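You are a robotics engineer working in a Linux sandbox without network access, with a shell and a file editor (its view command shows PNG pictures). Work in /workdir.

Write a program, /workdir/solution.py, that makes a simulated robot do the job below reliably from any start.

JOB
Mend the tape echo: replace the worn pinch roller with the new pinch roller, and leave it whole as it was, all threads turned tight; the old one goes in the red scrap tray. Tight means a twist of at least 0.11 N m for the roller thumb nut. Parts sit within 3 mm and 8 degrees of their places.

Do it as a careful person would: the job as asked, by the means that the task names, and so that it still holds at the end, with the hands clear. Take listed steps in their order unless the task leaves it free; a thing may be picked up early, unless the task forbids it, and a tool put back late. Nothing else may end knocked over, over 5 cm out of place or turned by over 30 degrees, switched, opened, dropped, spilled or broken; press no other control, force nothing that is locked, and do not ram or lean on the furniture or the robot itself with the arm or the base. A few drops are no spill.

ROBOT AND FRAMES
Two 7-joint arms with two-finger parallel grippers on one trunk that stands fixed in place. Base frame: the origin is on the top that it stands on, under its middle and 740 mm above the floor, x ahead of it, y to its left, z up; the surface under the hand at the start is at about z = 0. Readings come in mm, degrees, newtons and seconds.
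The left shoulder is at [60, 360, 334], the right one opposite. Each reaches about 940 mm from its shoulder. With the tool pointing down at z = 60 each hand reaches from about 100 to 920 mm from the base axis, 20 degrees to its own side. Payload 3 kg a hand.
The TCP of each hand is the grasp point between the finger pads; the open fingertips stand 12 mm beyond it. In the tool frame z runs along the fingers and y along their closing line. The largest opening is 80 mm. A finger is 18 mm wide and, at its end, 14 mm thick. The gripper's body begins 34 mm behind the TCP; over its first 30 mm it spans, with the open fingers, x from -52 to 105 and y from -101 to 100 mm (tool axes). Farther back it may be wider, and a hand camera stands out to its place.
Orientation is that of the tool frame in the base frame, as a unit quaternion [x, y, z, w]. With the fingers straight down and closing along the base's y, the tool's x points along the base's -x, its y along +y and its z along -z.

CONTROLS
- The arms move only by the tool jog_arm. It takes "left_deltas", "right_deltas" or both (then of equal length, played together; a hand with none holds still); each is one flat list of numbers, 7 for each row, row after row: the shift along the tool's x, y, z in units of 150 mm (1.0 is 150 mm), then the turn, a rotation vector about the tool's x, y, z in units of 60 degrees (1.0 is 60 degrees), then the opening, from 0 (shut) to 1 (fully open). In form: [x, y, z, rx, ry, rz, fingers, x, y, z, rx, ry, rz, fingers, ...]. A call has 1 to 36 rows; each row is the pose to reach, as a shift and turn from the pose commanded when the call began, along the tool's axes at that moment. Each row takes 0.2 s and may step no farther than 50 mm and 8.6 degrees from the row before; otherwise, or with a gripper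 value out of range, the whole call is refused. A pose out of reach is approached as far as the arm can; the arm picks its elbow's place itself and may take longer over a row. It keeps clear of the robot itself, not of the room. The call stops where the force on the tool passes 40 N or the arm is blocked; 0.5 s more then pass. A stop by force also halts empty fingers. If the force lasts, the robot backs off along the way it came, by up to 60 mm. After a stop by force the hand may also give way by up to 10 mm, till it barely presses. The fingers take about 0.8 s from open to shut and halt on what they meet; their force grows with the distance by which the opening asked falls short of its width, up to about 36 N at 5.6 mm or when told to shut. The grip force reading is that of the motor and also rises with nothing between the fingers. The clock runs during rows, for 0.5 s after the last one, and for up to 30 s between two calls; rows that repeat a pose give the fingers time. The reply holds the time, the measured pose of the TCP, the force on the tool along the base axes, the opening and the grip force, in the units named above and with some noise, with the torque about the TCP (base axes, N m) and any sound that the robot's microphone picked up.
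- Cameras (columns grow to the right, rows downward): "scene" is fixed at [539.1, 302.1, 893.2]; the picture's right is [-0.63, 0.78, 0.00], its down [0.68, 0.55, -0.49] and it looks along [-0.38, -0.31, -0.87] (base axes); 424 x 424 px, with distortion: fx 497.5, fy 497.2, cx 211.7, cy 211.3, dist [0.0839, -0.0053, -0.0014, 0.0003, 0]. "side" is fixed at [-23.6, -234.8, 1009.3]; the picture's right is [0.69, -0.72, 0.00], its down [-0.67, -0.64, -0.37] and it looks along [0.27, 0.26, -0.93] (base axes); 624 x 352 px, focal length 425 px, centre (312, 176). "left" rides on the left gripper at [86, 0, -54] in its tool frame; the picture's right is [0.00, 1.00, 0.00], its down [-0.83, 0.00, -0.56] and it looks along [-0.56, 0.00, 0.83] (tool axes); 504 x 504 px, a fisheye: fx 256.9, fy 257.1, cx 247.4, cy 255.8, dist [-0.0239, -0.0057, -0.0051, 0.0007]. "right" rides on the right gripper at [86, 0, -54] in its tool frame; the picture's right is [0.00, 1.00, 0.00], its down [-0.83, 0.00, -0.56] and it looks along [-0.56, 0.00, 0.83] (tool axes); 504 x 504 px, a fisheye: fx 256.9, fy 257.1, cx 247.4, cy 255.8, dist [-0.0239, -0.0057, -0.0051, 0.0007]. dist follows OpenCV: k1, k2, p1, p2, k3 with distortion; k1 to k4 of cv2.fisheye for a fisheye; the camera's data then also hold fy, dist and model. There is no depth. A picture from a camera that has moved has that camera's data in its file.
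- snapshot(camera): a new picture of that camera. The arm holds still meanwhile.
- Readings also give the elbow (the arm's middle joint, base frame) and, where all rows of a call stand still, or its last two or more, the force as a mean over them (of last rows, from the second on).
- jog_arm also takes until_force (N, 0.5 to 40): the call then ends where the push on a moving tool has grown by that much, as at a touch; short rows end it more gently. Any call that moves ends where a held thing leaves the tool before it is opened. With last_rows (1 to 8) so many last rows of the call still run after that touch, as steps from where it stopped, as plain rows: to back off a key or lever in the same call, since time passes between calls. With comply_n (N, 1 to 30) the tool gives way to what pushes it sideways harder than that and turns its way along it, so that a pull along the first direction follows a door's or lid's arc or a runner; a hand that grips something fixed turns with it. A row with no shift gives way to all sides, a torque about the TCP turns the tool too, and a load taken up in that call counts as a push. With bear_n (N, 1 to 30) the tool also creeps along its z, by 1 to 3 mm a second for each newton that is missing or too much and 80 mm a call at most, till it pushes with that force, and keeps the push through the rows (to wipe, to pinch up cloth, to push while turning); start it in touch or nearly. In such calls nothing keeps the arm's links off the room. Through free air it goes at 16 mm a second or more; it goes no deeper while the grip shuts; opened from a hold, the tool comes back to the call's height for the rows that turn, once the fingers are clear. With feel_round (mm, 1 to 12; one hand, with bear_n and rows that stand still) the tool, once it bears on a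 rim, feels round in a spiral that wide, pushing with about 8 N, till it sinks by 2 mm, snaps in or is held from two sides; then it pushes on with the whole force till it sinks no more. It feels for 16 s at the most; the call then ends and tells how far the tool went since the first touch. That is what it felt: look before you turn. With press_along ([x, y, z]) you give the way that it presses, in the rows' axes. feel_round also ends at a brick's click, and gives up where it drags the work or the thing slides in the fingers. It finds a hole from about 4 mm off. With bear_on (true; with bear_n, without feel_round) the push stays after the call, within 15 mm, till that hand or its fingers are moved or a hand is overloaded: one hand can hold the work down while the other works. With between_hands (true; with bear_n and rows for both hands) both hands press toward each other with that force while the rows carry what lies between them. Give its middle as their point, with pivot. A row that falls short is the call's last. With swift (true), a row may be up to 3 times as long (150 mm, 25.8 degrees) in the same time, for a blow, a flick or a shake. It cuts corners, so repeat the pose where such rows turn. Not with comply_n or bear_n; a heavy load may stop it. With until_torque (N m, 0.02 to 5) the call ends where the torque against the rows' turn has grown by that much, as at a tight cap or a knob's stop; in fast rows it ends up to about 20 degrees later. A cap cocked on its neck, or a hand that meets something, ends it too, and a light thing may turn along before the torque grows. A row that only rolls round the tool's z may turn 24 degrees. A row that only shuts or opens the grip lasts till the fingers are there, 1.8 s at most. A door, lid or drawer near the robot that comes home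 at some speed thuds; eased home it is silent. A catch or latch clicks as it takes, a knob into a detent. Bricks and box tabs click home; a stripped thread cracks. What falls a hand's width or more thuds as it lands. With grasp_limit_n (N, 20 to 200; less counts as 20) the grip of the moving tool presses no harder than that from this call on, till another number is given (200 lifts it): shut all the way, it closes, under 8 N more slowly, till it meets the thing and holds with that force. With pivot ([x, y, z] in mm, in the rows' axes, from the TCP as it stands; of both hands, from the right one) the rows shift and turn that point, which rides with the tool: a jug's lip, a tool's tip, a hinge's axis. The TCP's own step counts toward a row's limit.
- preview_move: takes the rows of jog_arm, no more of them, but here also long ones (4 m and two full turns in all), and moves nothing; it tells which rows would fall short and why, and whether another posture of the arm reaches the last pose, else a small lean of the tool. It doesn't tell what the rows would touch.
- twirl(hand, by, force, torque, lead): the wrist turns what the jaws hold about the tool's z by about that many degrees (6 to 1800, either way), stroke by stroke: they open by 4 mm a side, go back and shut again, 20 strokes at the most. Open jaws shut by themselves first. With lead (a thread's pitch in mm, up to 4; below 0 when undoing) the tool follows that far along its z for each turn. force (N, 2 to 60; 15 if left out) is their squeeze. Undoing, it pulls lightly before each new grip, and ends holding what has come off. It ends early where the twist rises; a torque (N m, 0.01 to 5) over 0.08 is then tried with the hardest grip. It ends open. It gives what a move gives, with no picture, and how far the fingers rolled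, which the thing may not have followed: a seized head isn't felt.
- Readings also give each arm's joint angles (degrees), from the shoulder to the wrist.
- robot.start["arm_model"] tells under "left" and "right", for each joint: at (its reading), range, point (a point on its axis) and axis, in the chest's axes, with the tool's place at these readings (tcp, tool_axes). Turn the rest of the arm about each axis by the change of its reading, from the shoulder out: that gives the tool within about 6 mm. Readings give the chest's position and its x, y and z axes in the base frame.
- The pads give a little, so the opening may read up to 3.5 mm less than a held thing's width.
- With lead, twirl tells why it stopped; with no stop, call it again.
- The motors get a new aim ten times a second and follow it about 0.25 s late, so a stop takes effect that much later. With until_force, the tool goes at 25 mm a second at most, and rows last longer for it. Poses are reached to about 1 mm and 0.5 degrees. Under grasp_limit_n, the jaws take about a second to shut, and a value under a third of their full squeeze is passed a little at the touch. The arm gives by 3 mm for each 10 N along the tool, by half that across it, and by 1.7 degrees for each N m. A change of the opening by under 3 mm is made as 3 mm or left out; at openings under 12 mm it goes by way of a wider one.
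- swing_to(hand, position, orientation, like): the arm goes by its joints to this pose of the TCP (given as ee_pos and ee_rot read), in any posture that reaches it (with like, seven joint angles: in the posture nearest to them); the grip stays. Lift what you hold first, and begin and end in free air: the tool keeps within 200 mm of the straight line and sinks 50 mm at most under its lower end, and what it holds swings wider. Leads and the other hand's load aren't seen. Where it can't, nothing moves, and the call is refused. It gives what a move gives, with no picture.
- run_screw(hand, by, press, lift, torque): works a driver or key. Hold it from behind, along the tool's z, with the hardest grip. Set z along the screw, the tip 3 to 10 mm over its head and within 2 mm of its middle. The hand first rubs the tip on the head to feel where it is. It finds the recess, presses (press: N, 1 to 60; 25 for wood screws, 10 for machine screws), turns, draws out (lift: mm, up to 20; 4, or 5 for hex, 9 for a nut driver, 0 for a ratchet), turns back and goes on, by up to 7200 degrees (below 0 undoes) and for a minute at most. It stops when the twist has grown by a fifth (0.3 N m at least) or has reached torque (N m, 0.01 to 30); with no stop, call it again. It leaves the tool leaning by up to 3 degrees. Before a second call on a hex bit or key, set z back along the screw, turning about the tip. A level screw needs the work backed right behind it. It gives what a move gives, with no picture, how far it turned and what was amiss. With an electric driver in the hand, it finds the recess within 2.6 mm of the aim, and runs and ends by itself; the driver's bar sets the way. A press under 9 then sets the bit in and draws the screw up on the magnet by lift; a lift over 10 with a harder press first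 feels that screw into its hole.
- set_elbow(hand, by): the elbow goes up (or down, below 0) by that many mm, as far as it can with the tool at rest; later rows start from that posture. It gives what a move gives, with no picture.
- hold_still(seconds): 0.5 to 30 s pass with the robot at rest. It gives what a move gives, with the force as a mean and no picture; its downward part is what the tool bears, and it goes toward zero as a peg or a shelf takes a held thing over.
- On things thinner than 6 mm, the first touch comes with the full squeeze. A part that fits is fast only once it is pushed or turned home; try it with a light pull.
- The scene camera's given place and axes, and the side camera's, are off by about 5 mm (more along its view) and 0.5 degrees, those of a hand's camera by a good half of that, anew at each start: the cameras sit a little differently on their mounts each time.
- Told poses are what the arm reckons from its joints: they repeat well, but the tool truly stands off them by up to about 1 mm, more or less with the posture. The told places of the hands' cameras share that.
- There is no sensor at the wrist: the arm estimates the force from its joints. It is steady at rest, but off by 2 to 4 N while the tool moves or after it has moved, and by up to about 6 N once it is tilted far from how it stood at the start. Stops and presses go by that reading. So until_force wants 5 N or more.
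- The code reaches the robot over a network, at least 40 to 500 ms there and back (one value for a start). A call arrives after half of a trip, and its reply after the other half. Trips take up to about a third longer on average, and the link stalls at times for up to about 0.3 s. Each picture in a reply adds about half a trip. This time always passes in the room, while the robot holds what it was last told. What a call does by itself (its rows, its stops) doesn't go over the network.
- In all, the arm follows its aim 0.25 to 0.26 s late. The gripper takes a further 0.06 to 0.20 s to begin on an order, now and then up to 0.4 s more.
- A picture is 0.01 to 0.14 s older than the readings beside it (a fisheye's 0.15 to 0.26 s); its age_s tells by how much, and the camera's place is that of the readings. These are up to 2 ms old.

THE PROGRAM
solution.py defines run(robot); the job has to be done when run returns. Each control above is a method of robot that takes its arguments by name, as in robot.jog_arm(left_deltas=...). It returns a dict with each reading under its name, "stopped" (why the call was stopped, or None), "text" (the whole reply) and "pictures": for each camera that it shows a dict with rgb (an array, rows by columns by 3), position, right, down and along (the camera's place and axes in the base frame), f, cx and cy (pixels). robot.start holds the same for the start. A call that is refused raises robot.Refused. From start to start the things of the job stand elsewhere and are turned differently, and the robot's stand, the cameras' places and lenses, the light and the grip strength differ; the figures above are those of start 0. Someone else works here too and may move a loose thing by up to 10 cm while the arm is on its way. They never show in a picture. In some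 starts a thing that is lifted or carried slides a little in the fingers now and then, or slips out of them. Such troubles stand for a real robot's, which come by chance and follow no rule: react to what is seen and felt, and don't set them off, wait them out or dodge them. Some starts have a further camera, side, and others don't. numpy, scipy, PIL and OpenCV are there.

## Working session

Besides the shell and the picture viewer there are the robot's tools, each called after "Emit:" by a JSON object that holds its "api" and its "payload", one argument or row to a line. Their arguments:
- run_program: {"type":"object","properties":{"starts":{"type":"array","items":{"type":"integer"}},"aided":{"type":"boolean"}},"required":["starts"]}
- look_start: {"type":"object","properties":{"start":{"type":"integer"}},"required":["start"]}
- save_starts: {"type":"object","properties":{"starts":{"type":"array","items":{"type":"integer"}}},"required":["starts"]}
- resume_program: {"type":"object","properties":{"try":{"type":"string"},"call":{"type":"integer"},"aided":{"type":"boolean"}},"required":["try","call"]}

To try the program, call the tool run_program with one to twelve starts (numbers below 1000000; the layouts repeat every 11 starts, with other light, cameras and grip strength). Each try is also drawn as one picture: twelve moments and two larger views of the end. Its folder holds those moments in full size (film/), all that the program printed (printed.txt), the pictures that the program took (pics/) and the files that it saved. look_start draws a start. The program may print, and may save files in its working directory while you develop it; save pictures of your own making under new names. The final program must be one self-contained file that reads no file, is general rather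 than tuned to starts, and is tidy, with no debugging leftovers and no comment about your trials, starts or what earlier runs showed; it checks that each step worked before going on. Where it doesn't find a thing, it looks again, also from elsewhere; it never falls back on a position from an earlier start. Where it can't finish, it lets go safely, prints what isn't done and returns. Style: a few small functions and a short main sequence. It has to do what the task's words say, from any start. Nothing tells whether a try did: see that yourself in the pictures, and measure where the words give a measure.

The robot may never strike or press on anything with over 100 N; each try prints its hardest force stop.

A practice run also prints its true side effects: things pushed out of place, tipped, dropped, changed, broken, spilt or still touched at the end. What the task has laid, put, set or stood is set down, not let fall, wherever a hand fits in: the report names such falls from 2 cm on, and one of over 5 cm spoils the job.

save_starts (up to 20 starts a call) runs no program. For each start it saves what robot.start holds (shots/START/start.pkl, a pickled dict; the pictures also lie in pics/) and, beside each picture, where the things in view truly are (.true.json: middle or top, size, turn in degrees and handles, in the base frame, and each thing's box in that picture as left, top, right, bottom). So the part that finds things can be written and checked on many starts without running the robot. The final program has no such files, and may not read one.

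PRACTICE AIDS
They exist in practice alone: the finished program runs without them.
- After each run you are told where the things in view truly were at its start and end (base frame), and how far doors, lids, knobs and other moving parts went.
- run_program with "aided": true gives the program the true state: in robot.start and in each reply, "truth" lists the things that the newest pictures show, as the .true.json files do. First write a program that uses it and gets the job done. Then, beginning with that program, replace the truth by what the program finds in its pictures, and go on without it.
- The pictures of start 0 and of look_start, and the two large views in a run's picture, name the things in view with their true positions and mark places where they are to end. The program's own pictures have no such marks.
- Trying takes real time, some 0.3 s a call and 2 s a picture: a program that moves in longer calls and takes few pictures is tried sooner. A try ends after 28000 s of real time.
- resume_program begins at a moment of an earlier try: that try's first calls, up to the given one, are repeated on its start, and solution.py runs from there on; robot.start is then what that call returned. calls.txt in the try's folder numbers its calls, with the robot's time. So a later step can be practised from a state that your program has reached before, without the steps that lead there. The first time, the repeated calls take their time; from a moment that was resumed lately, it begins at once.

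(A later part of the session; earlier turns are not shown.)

```bash
cd /workdir && cat src/g_plan.py src/h_job.py src/y_dev.py tmp/drops.py
```

```text
# ---------------------------------------------------------------- choosing a hand and its way

Leg = namedtuple("Leg", "cost arm take give goal")
YAWS = np.arange(-300, 301, 4.0)


def overturned(part, place):
    return part is HOOD and leaning(place) > 120


def grip_point(part, place, pitch):
    """Where the TCP goes to hold a part; with slanting fingers it stays a little higher.
    The hood is held by its knob, or by an upright wall if it lies on that."""
    x, y, z = attitude(place).as_matrix().T
    offset = z * (part.grip - part.height / 2)
    if part.round:
        offset = abs(offset) * UP
    elif overturned(part, place):
        offset = (36 * x if abs(x[2]) < abs(y[2]) else 44 * y) - 30 * z
    cos, sin = np.cos(np.radians(pitch)), abs(np.sin(np.radians(pitch)))
    return middle(part, place) + offset + (12 * (cos - 1) + 10 * sin) * UP


def holding_poses(bench, arm, part, place, yaws, pitch):
    """The poses that hold the part at a place, and how awkward each is."""
    poses = lattice(*grip_point(part, place, pitch)[:, None], yaws, [pitch])
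    room = bench.clearance(hand_points(poses, part.width + PLAY), part, place[2]).min(axis=1)
    tried = sum((apart(place, pose) < 12) & (abs(wrapped(yaws - pose[3], 180)) < 15) for _, pose in bench.misses)
    return poses, arm.strain(poses) + excess((20 - room) / 17) + 4 * (room < 1.5) + abs(pitch) / 70 + 1.5 * tried


def legs(bench, arm, part, place, goal):
    """Ways for a hand to bring the part to the goal. One that leans is swung as upright as may be."""
    axis, tipped = attitude(place).apply(UP), leaning(place) > 8
    plumb = bench.on_spindle(place) or bench.on_spindle(goal)
    pitches = range(-45, 31, 15) if tipped else [0] if plumb else range(-45, 16, 15)
    keep_turn = part is HOOD and not tipped
    turn = wrapped(goal[3] - place[3]) if keep_turn else 0
    turning = abs(YAWS[:, None] - YAWS) / (0.01 if keep_turn else 500)
    ends = [(holding_poses(bench, arm, part, place, YAWS, pitch), holding_poses(bench, arm, part, goal, YAWS + turn, pitch))
            for pitch in pitches]
    for i, j in np.ndindex(len(ends), len(ends)) if tipped else zip(range(len(ends)), range(len(ends))):
        (takes, taking), (gives, giving) = ends[i][0], ends[j][1]
        in_hand = tool_axes(takes).inv().apply(axis)
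        lean = np.degrees(np.arccos(np.clip(tool_axes(gives[0]).apply(in_hand)[:, 2], -1, 1)))
        rim_in_way = overturned(part, place) * (in_hand[:, 2] < 0.65)
        taking = taking + (in_hand[:, 1] / (0.3 if part.round else 0.1)) ** 2 + 9 * rim_in_way + abs(YAWS - arm.pose[3]) / 3000
        costs = (taking + np.interp(lean, [0, 30, 60, 90, 110, 180], [0, 0.3, 2, 2, 3, 9]))[:, None] + giving + turning
        for some in np.array_split(np.arange(len(YAWS)), 20):
            t, g = some[costs[some].min(axis=1).argmin()], some[costs[:, some].min(axis=0).argmin()]
            for t, g in {(t, costs[t].argmin()), (costs[:, g].argmin(), g)}:
                yield Leg(costs[t, g], arm, takes[t], gives[g], goal)


def hanging(part, place, take, give):
    """How far under the TCP the part reaches, once it is swung from one pose of the hand to the other."""
    points = attitude(place).apply(part.sketch[:, 0] - part.height / 2 * UP) + middle(part, place) - take[:3]
    return -(tool_axes(give) * tool_axes(take).inv()).apply(points)[:, 2].min()


def settled(part, place, leg):
    """How the part will come to rest after a leg: on its foot or on its side."""
    axis = (tool_axes(leg.give) * tool_axes(leg.take).inv() * attitude(place)).apply(UP)
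    if axis[2] > 0.55:
        return leg.goal
    lean = 90 * np.cross(UP, axis)[:2] / np.hypot(*axis[:2])
    return np.array([*leg.goal[:2], leg.goal[2] + (part.width - part.height) / 2, 0, *lean])


def hood_stands(bench):
    """Bare spots of the table near the hood but away from the other work, with a cost each."""
    hood, spots = bench.places[HOOD], lattice(range(100, 640, 15), range(-700, 700, 15), [0])
    crowding = sum(excess((150 - apart(spots, bench.places[other])) / 30) for other in (NEW, TRAY))
    crowding += sum(excess((260 - apart(spots, arm.shoulder)) / 70) for arm in bench.arms)
    costs = apart(spots, hood) / 300 + crowding + excess((200 - spots[:, 0]) / 100) + 99 * (bench.clearance(spots, HOOD) < 80)
    for _ in range(8):
        best = costs.argmin()
        yield costs[best], np.r_[spots[best], hood[3], 0, 0]
        costs[apart(spots, spots[best]) < 60] = 99


def goals_for(bench, part, aim):
    """Where the part may go next, with a cost each. The cover also serves to right a part, or to change hands."""
    place = bench.places[part]
    if part is HOOD:
        if aim == "aside" or place[2] > 2 or leaning(place) > 8:
            return hood_stands(bench)
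        return [(0, bench.seat(HOOD))] + [(cost + 4, stand) for cost, stand in hood_stands(bench)]
    cover = bench.on_cover(part)
    if aim == "aside" or leaning(place) > 8:
        return [(0, cover)]
    goal = bench.seat(part) if aim == "seat" else raised(bench.places[TRAY], TRAY_FLOOR)
    if apart(place, cover) < 15:
        return [(0, goal)]
    return [(0, goal), (0.5 + min(leg.cost for arm in bench.arms for leg in legs(bench, arm, part, cover, goal)), cover)]


def first_followable(bench, part, choices):
    """The first leg that its arm can really follow. An end that proves out of reach isn't tried again."""
    barred = set()
    for leg in choices:
        arm, taking, giving = leg.arm, (leg.arm, *leg.take), (leg.arm, *leg.give)
        if taking not in barred and giving not in barred:
            bench.make_way_for(arm)
            arm.opening = part.width + PLAY
            there = [*way_between(bench, arm, arm.pose, leg.take), leg.take]
            if arm.can_follow([*there, *way_between(bench, arm, leg.take, leg.give, part), leg.give]):
                return leg
            barred.add(giving if arm.can_follow(there) else taking)
    return None


def next_leg(bench, part, aim):
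    """An easy leg toward the aim from where the arms stand, or else the easiest one from their rest."""
    place = bench.places[part]
    choices = sorted((leg._replace(cost=leg.cost + cost + 0.2 * arm.resting) for cost, goal in goals_for(bench, part, aim)
                      for arm in bench.arms for leg in legs(bench, arm, part, place, goal)), key=lambda leg: leg.cost)
    for limit in min(choices[0].cost + 1, 15), 15:
        leg = first_followable(bench, part, [leg for leg in choices if leg.cost < limit])
        if leg:
            return leg
        for arm in bench.arms:
            arm.rest()
    raise Trouble(f"no hand can move the {part.name}")


def arrived(bench, part, aim):
    place = bench.places[part]
    if part is HOOD and aim == "aside":
        goal, near = raised(place, 0), 1
    elif aim == "tray":
        goal, near = raised(bench.places[TRAY], TRAY_FLOOR), 35
    else:
        goal, near = (bench.seat(part), 6) if aim == "seat" else (bench.on_cover(part), 15)
    return apart(place, goal) < near and abs(place[2] - goal[2]) < 2 and leaning(place) < 8


# ---------------------------------------------------------------- handling the parts

def above(pose, part):
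    """The pose drawn back along the fingers till they are clear of the part."""
    along = tool_axes(pose).apply(UP)
    return pose + np.r_[along / along[2] * (part.height - part.grip + 28), 0, 0]


def touch_down(arm):
    """If anything is in the fingers, lower it onto whatever is below."""
    loaded = arm.opening == 0 and arm.read("opening") > 0.7 and arm.read("finger_force") > 10
    if loaded:
        arm.lower(raised(arm.pose, 10), step=2.5, force=6)
    return loaded


def let_go(arm, part):
    arm.grip(part.width + PLAY)
    arm.follow([above(arm.pose, part)], step=10)
    arm.lift_elbow()


def reach(bench, arm, part, pose):
    """Stand just over the pose of a grip."""
    over = above(pose, part)
    near = apart(arm.pose, over) < 12 and np.abs(arm.pose - over)[3:].max() < 3
    return (near or travel(bench, arm, over)) and arm.lower(over)


def take(bench, part, leg):
    """Look closely and grip the part; False if the grip has to be planned anew."""
    arm, expected = leg.arm, bench.places[part]
    if reach(bench, arm, part, leg.take):
        place = find(bench, arm, part)
        if np.abs(place - expected)[:3].max() > 7:
            return False
        pose = np.r_[grip_point(part, place, leg.take[4]), leg.take[3:]]
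        if reach(bench, arm, part, pose) and (arm.lower(pose) or arm.pose[2] < pose[2] + part.height - part.grip + 9):
            arm.grip(0)
    if arm.holds(part):
        bench.misses = []
        return True
    bench.misses.append((0.05 if arm.opening else 0.15, np.r_[bench.places[part][:3], leg.take[3]]))
    let_go(arm, part)
    search(bench, part)
    return False


def aimed(bench, arm, part, leg):
    """Look at what the part is to go into or onto, and move the pose of giving it along with that."""
    if leg.goal[2] not in (part.seat, TRAY_FLOOR):
        return leg.give
    base = TRAY if leg.goal[2] == TRAY_FLOOR else MACHINE
    before, after = bench.places[base], find(bench, arm, base)
    x, y, _ = attitude(before).inv().apply(leg.give[:3] - before[:3])
    return np.r_[beside(after, x, y, leg.give[2])[:3], leg.give[3] + wrapped(after[3] - before[3], 90), leg.give[4]]


def set_down(arm, part, pose):
    """Lower the part till it rests on something; True if that is at about the height of the pose."""
    rests = not arm.lower(raised(pose, pose[2] - 9), step=2.5, force=6)
    return rests and arm.holds(part) and arm.pose[2] < pose[2] + 9


def slide_on(arm, part, pose):
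    """Lower the part onto the spindle; if it stands on the tip, feel for the bore."""
    set_down(arm, part, pose)
    if arm.holds(part) and arm.pose[2] > pose[2] + SPINDLE_TOP - part.seat - 1.2:
        arm.press(8, feel_round=4)
    return arm.holds(part) and arm.pose[2] < pose[2] + 8 and apart(arm.pose, pose) < 7


def snap_on(arm, part, pose):
    """Press the hood home over its plate till it clicks, trying it a little turned if need be."""
    for turn in (0, 2.5, -2.5):
        arm.heard = ""
        set_down(arm, part, pose + [0, 0, 0, turn, 0])
        if arm.holds(part):
            arm.press(30, comply_n=3)
        if "snap" in arm.heard or not arm.holds(part):
            break
        arm.follow([raised(pose, pose[2] + 14)], step=8)
    return "snap" in arm.heard and arm.holds(part)


def unscrew(arm):
    if not any("come off" in arm.call("twirl", hand=arm.side, by=-1800, lead=-LEAD, force=30) for _ in range(6)):
        raise Trouble("the thumb nut does not come off")


def screw_tight(arm):
    """Run the nut down its whole thread, and try that it takes the torque without turning on."""
    rolled = []

    def tighten(by):
        stopped = arm.call("twirl", hand=arm.side, by=by, lead=LEAD, force=20, torque=TIGHT)
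        rolled.append(abs(arm.reply["fingers rolled"]))
        return "twist" in stopped

    return (any(tighten(1800) for _ in range(4)) and sum(rolled) > 4 * 360
            and any(tighten(40) and rolled[-1] < 4 for _ in range(4)))


def put(bench, part, leg):
    """Carry the held part to the leg's goal and fit it there; False if that fails."""
    arm = leg.arm
    if not (travel(bench, arm, leg.give, part) and arm.holds(part)):
        return False
    pose = aimed(bench, arm, part, leg)
    fit = set_down if not bench.on_spindle(leg.goal) else snap_on if part is HOOD else slide_on
    if not (travel(bench, arm, pose, part) and fit(arm, part, pose)):
        return False
    if part is NUT and fit is slide_on:
        if arm.pose[2] < pose[2] + 2:
            bench.places[NUT][4] = 180
            return False
        return screw_tight(arm)
    return True


def deliver(bench, part, leg):
    """Put the gripped part at the leg's goal, or failing that back, and see where it has got to."""
    arm, taken, place = leg.arm, leg.arm.pose, bench.places[part]
    if part is NUT and bench.on_spindle(place):
        unscrew(arm)
    give = raised(leg.give, leg.goal[2] + hanging(part, place, taken, leg.give))
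    done = put(bench, part, leg._replace(give=give))
    back = not done and arm.holds(part) and travel(bench, arm, taken, part) and set_down(arm, part, taken)
    if not (done or back):
        touch_down(arm)
    if not back:
        bench.places[part] = np.r_[arm.pose[:2], settled(part, place, leg)[2:]]
    let_go(arm, part)
    if (done or back) and (part.round or leaning(place) < 8):
        find(bench, arm, part)
    else:
        search(bench, part)
    return done


def bring(bench, part, aim):
    """Move a part until it has been put at its aim and is seen there, wherever it gets to meanwhile."""
    for _ in range(24):
        leg = next_leg(bench, part, aim)
        if take(bench, part, leg) and deliver(bench, part, leg) and arrived(bench, part, aim):
            return
    raise Trouble(f"the {part.name} does not get to its place")


def clear_hands(bench):
    """Set down whatever is still held, and go to rest."""
    for arm in bench.arms:
        if touch_down(arm):
            arm.grip(arm.read("opening") + PLAY)
        arm.rest()


def run(robot):
    bench = Bench(robot)
    steps = [("hood off", HOOD, "aside"), ("thumb nut off", NUT, "aside"), ("washer off", WASHER, "aside"),
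             ("worn roller into the tray", WORN, "tray"), ("new roller on", NEW, "seat"),
             ("washer on", WASHER, "seat"), ("thumb nut on and tight", NUT, "seat"), ("hood on", HOOD, "seat")]
    try:
        survey(bench)
        while steps:
            bring(bench, *steps[0][1:])
            steps.pop(0)
    except (Trouble, robot.Refused) as why:
        print(f"Stopped: {why}. Not done: {', '.join(step[0] for step in steps)}.")
    clear_hands(bench)


# ================================================================ dev harness
import time as _time, pickle as _pk, sys as _sys, traceback as _tb
np.set_printoptions(precision=1, suppress=True, linewidth=250)
_NAMES = {'green roller hood': 'hood', 'roller thumb nut': 'thumb nut', 'white roller washer': 'washer', 'worn pinch roller': 'worn roller', 'new pinch roller': 'new roller', 'red scrap tray inside': 'tray', 'tape echo': 'echo', 'tape echo leaflet': 'leaflet'}
def log(*a):
    with open('log.txt', 'a') as f: print(*a, file=f)
class _Spy:
    def __init__(s, robot):
        s._r, s.start, s.Refused, s.n, s.truth, s.seen = robot, robot.start, robot.Refused, 0, {}, {}
        s._note(robot.start)
    def _note(s, r):
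        s.seen = {_NAMES.get(t['name'], t['name']): t for t in r.get('truth') or []}
        for k, t in s.seen.items():
            o = s.truth.get(k)
            if o != t: log('      T', k, t.get('centre', t.get('top')), 'yaw', t.get('yaw'), 'tilt', t.get('tilt'), t.get('foot_top_z'))
            s.truth[k] = t
    def __getattr__(s, name):
        def call(**kw):
            who = [f.name for f in _tb.extract_stack()[:-1] if f.name not in ('<lambda>', '<module>', 'call', 'run', '_run', '_run_code', '_run_module_as_main', 'follow', 'bring', '<genexpr>', '<listcomp>', 'look', 'recognise', 'locate')][-4:]
            try: r = getattr(s._r, name)(**kw)
            except s.Refused as e:
                log('REFUSED', name, e); raise
            s.n += 1
            args = {k: (len(v) // 7 if k.endswith('deltas') else v) for k, v in kw.items()}
            if name == 'snapshot':
                p = dict(r['pictures'][kw['camera']]); p['png'] = cv2.imencode('.png', p.pop('rgb'))[1]
                side = kw['camera']
                _pk.dump(dict(pic=p, truth=r.get('truth'), who=who, side=side, last=s.__dict__.get('last_' + side), note=s.__dict__.get('note')), open('p%03d.pkl' % s.n, 'wb'))
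                log(s.n, 'snap', side, '>'.join(who), s.__dict__.get('note', ''))
            elif name == 'preview_move':
                log(s.n, 'preview', args, r['text'][:200].replace('\n', ' | ') if 'short' in r['text'] else 'ok')
            else:
                side = kw.get('hand') or ('left' if 'left_deltas' in kw else 'right')
                R = Rotation.from_quat(r[side + '_ee_rot']).as_matrix()
                s.__dict__['last_' + side] = {k[len(side) + 1:]: v for k, v in r.items() if k.startswith(side)}
                extra = {k: v for k, v in r.items() if 'rolled' in k or 'first touch' in k or 'heard' in k or 'sound' in k}
                log(s.n, 't%.0f' % r['time'], '>'.join(who), name[:5], side[0], {k: v for k, v in args.items() if k != 'hand'}, np.array(r[side + '_ee_pos']), 'y%.1f p%.1f' % (np.degrees(np.arctan2(-R[0, 1], R[1, 1])), -np.degrees(np.arcsin(R[2, 0]))),
                    'op', r[side + '_opening'], 'g', r[side + '_finger_force'], 'F', r[side + '_wrist_force'], 'q', np.round(r[side + '_joint angles']).astype(int), extra or '', (r['stopped'] or '')[:140])
            if 'truth' in r: s._note(r)
            return r
        return call
def _err(rb, thing, p):
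    t = rb.truth.get({'tape echo': 'echo'}.get(thing.name, thing.name))
    if t is None: return ''
    if thing is TRAY: return 'err %s' % (np.r_[p[:2] - t['top'][:2], wrapped(p[3] - t['yaw'], 90)],)
    q = np.r_[t['centre'], t['yaw'] + 90, 0, 0].astype(float)
    if thing is MACHINE: q = beside(q, -22, -65, 0)
    elif thing is LEAFLET: q = beside(q, -96, 0, 0)
    else: q[2] -= thing.height / 2
    e = (p - q)[:4]; e[3] = 0 if thing.round else wrapped(e[3])
    return 'err %s tilt %s%s' % (e, t['tilt'], '  <<<<' if np.abs(e[:3]).max() > 4 else '')
_match = match
def match(views, thing, seeds, *more):
    t = _time.process_time(); s, p = _match(views, thing, seeds, *more)
    log('      M', thing.name, len(views), 'views', len(seeds), 'score %.2f' % s, p, _err(_RB[0], thing, p) if _RB else '', '%.1fs' % (_time.process_time() - t))
    return s, p
_next_leg = next_leg
def next_leg(bench, part, aim):
    t = _time.process_time(); leg = _next_leg(bench, part, aim)
    log('   LEG', part.name, aim, leg.arm.side, 'cost %.2f' % leg.cost, leg.take, leg.give, leg.goal, '%.1fs' % (_time.process_time() - t))
    return leg
_find, _search = find, search
def find(bench, arm, thing):
    bench.robot.note = ('find', thing.name, bench.places[thing].copy(), bench.places[MACHINE].copy())
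    return _find(bench, arm, thing)
def search(bench, thing):
    bench.robot.note = ('search', thing.name, bench.places[thing].copy(), bench.places[MACHINE].copy(), {t.name: p.copy() for t, p in bench.places.items()})
    log('   SEARCH', thing.name, bench.places[thing])
    return _search(bench, thing)
_RB = []
_run = run
def run(robot):
    _RB.append(_Spy(robot))
    try: _run(_RB[0])
    except Exception:
        log(_tb.format_exc()); raise

# ---- drop practice: the fingers open by chance during a carry
_chance = np.random.default_rng()
_put, _count = put, {}
def put(bench, part, leg):
    arm = leg.arm
    _count[part] = _count.get(part, 0)
    if _chance.random() < _P[part] and leaning(bench.places[part]) < 8 and _count[part] < _MAX[part]:
        _count[part] += 1
        way = way_between(bench, arm, arm.pose, leg.give, part)
        up = filled([arm.pose, way[0]], 15, 7.5)
        poses = up + filled(way, 25, 7.5)
        k = int(min(len(up) + _chance.integers(3, 9) if part is HOOD else _chance.integers(3, 13), len(poses) - 1))
        rows = arm.rows(poses[:k + 2])
        flat = list(rows.values())[0]
        for i in range(max(k - 2, 0), len(flat) // 7): flat[7 * i + 6] = (part.width + 12) / 80
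        log('   DROP', part.name, 'row', k, 'of', len(poses))
        arm.call('jog_arm', **rows)
        arm.grip(0)
        if not arm.holds(part): return False
    return _put(bench, part, leg)
_P = {HOOD: 0.8, NUT: 0.7, WASHER: 0.6, WORN: 0.5, NEW: 0.5}
_MAX = {HOOD: 1, NUT: 2, WASHER: 2, WORN: 1, NEW: 1}
_search2 = search
def search(bench, thing):
    try: _search2(bench, thing)
    except Trouble as e:
        log('   NOTFOUND', e); raise
    t = bench.robot.truth.get(thing.name)
    if t and thing.width:
        p = bench.places[thing]; tilt = min(t['tilt'], 180 - t['tilt']) if thing.round else t['tilt']
        e = middle(thing, p) - t['centre']; l = leaning(p); l = min(l, abs(180 - l)) if thing.round else l
        wrong = np.abs(e).max() > 7 or abs(l - tilt) > 20
        log('   RESULT', thing.name, 'WRONG' if wrong else 'right', e, 'lean %.0f' % leaning(p), 'true', t['centre'], t['tilt'])
```

```bash
cd /workdir && cp -r src src_017 && diff <(grep -A8 "^def slide_on" src_016/h_job.py) <(grep -A8 "^def slide_on" src/h_job.py); grep -A8 "^def slide_on" src_013/h_job.py; cat tmp/index.py tmp/cases.py tmp/e6.py tmp/mem.py
```

```text
4c4
<     if arm.holds(part) and arm.pose[2] > SPINDLE_TOP + part.grip - 1.2:
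---
>     if arm.holds(part) and arm.pose[2] > pose[2] + SPINDLE_TOP - part.seat - 1.2:
def slide_on(arm, part, pose):
    """Lower the part onto the spindle; if it stands on the tip, feel for the bore."""
    set_down(arm, part, pose)
    if arm.holds(part) and arm.pose[2] > SPINDLE_TOP + part.grip - 1.2:
        arm.press(8, feel_round=4)
    return arm.holds(part) and arm.pose[2] < pose[2] + 8 and apart(arm.pose, pose) < 7


def snap_on(arm, part, pose):
import sys; sys.path.insert(0,'/workdir')
import viz,glob,pickle,numpy as np,os
N={'green roller hood': 'hood', 'roller thumb nut': 'thumb nut', 'white roller washer': 'washer', 'worn pinch roller': 'worn roller', 'new pinch roller': 'new roller', 'red scrap tray inside': 'tray', 'tape echo': 'echo', 'tape echo leaflet': 'leaflet'}
old=pickle.load(open('/workdir/tmp/index.pkl','rb')) if os.path.exists('/workdir/tmp/index.pkl') else []
have={r['f'] for r in old}
for f in sorted(glob.glob('/workdir/runs/01[0-9]_*/p[0-9]*.pkl')+glob.glob('/workdir/runs/0[2-9][0-9]_*/p[0-9]*.pkl')):
    if f in have: continue
    d=pickle.load(open(f,'rb'))
    old.append(dict(f=f,run=f.split('/')[-2],who=d['who'],side=d['side'],note=d['note'],last=d['last'],T={N.get(t['name'],t['name']):t for t in d.get('truth') or []},pos=np.array(d['pic']['position'])))
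pickle.dump(old,open('/workdir/tmp/index.pkl','wb')); print(len(old))
import sys; sys.path[:0]=['/workdir','/workdir/tmp']
import pickle,numpy as np,re
I=pickle.load(open('/workdir/tmp/index.pkl','rb'))
cases=[];cur=None
for r in I:
    n=r['note']
    if n and n[0]=='search' and len(n)>4 and any('views_round' in w for w in r['who']):
        key=(r['run'],n[1],tuple(np.round(n[2],2)))
        if cur is None or cur['key']!=key: cur=dict(key=key,run=r['run'],name=n[1],places=n[4],recs=[]); cases.append(cur)
        cur['recs'].append(r)
    else: cur=None
out=[];seen={}
for c in cases:
    T=[r['T'][c['name']] for r in c['recs'] if c['name'] in r['T']]
    if not T or c['name']=='tape echo': continue
    c['t']=T[-1]; k=(c['run'],c['name'],tuple(np.round(np.array(T[-1]['centre'])/8)))
    seen[k]=seen.get(k,0)+1
    if seen[k]<=2: out.append(c)
pickle.dump(out,open('/workdir/tmp/cases.pkl','wb'))
from collections import Counter
print(len(cases),len(out),Counter((c['name'],len(c['recs'])) for c in out))
for i,c in enumerate(out):
    if c['name']=='hood' and c['t']['tilt']>3: print(i,c['run'],c['t'],[r['f'][-7:-4] for r in c['recs']])
import sys; sys.path[:0]=['/workdir','/workdir/tmp']
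from lib2 import *
for _f in ('e_bench','f_find'): exec(open(f'/workdir/src/{_f}.py').read())
TH["tape echo"]=MACHINE; DEBUG=int(os.environ.get("D",0))
C=pickle.load(open('/workdir/tmp/cases.pkl','rb'))
def pick():
    out=[];seen={}
    for i,c in enumerate(C):
        if len(c['recs'])<2: continue
        k=(c['run'],c['name'],tuple(np.round(np.array(c['t']['centre'])/(45 if c['name']=='hood' else 8))),c['t']['tilt']//5)
        if k not in seen: seen[k]=1; out.append(i)
    return out
def mkbench(c):
    b=Bench.__new__(Bench); b.places={TH[k]:v.copy() for k,v in c['places'].items()}; b.misses=[]
    b.fixtures=[(TRUNK,np.zeros(6))]+[(ARM_BASE,np.r_[60,s*360,0,0,0,0.]) for s in(1,-1)]
    return b
def judge(c,p):
    th,t=TH[c['name']],c['t']; tilt=min(t['tilt'],180-t['tilt']) if th.round else t['tilt']
    l=np.degrees(np.arccos(np.clip(attitude(p).apply(UP)[2],-1,1))); l=min(l,180-l) if th.round else l
    e=middle(th,p)-t['centre']
    return (np.abs(e).max()<5 and abs(l-tilt)<13),e,l
def one(i):
    c=C[i]; th=TH[c['name']]; b=mkbench(c); V=[view(r) for r in c['recs']]; t0=time.process_time(); s=''
    for n in NS:
        if n>len(V): continue
        sc,p=best_guess(b,V[:n],th); ok,e,l=judge(c,p)
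        s+=' | %d: %s %.2f l%3.0f e%3.0f'%(n,'ok' if ok else 'XX',sc,l,np.abs(e).max())
    return '%3d %s %-6s t%3d z%3.0f d%3.0f'%(i,c['run'][-2:],c['name'][:6],c['t']['tilt'],c['t']['centre'][2],apart(b.places[th],np.array(c['t']['centre'])))+s+' %.0fs'%(time.process_time()-t0)
if __name__=='__main__':
    NS=[int(x) for x in sys.argv[1].split(',')]
    ids=[int(x) for x in sys.argv[3:]] or [i for i in pick() if (C[i]['name']=='hood')==(sys.argv[2]=='hood') or sys.argv[2]=='all']
    from multiprocessing import Pool
    cv2.setNumThreads(1)
    with Pool(2) as P:
        for l in P.imap(one,ids): print(l,flush=True)
from e6 import *
import resource
c=C[22]; b=mkbench(c); V=[view(r) for r in c['recs']]
print('before',resource.getrusage(0).ru_maxrss/1024); t=time.time()
print(best_guess(b,V[:3],HOOD)); print('after',resource.getrusage(0).ru_maxrss/1024,time.time()-t)
```

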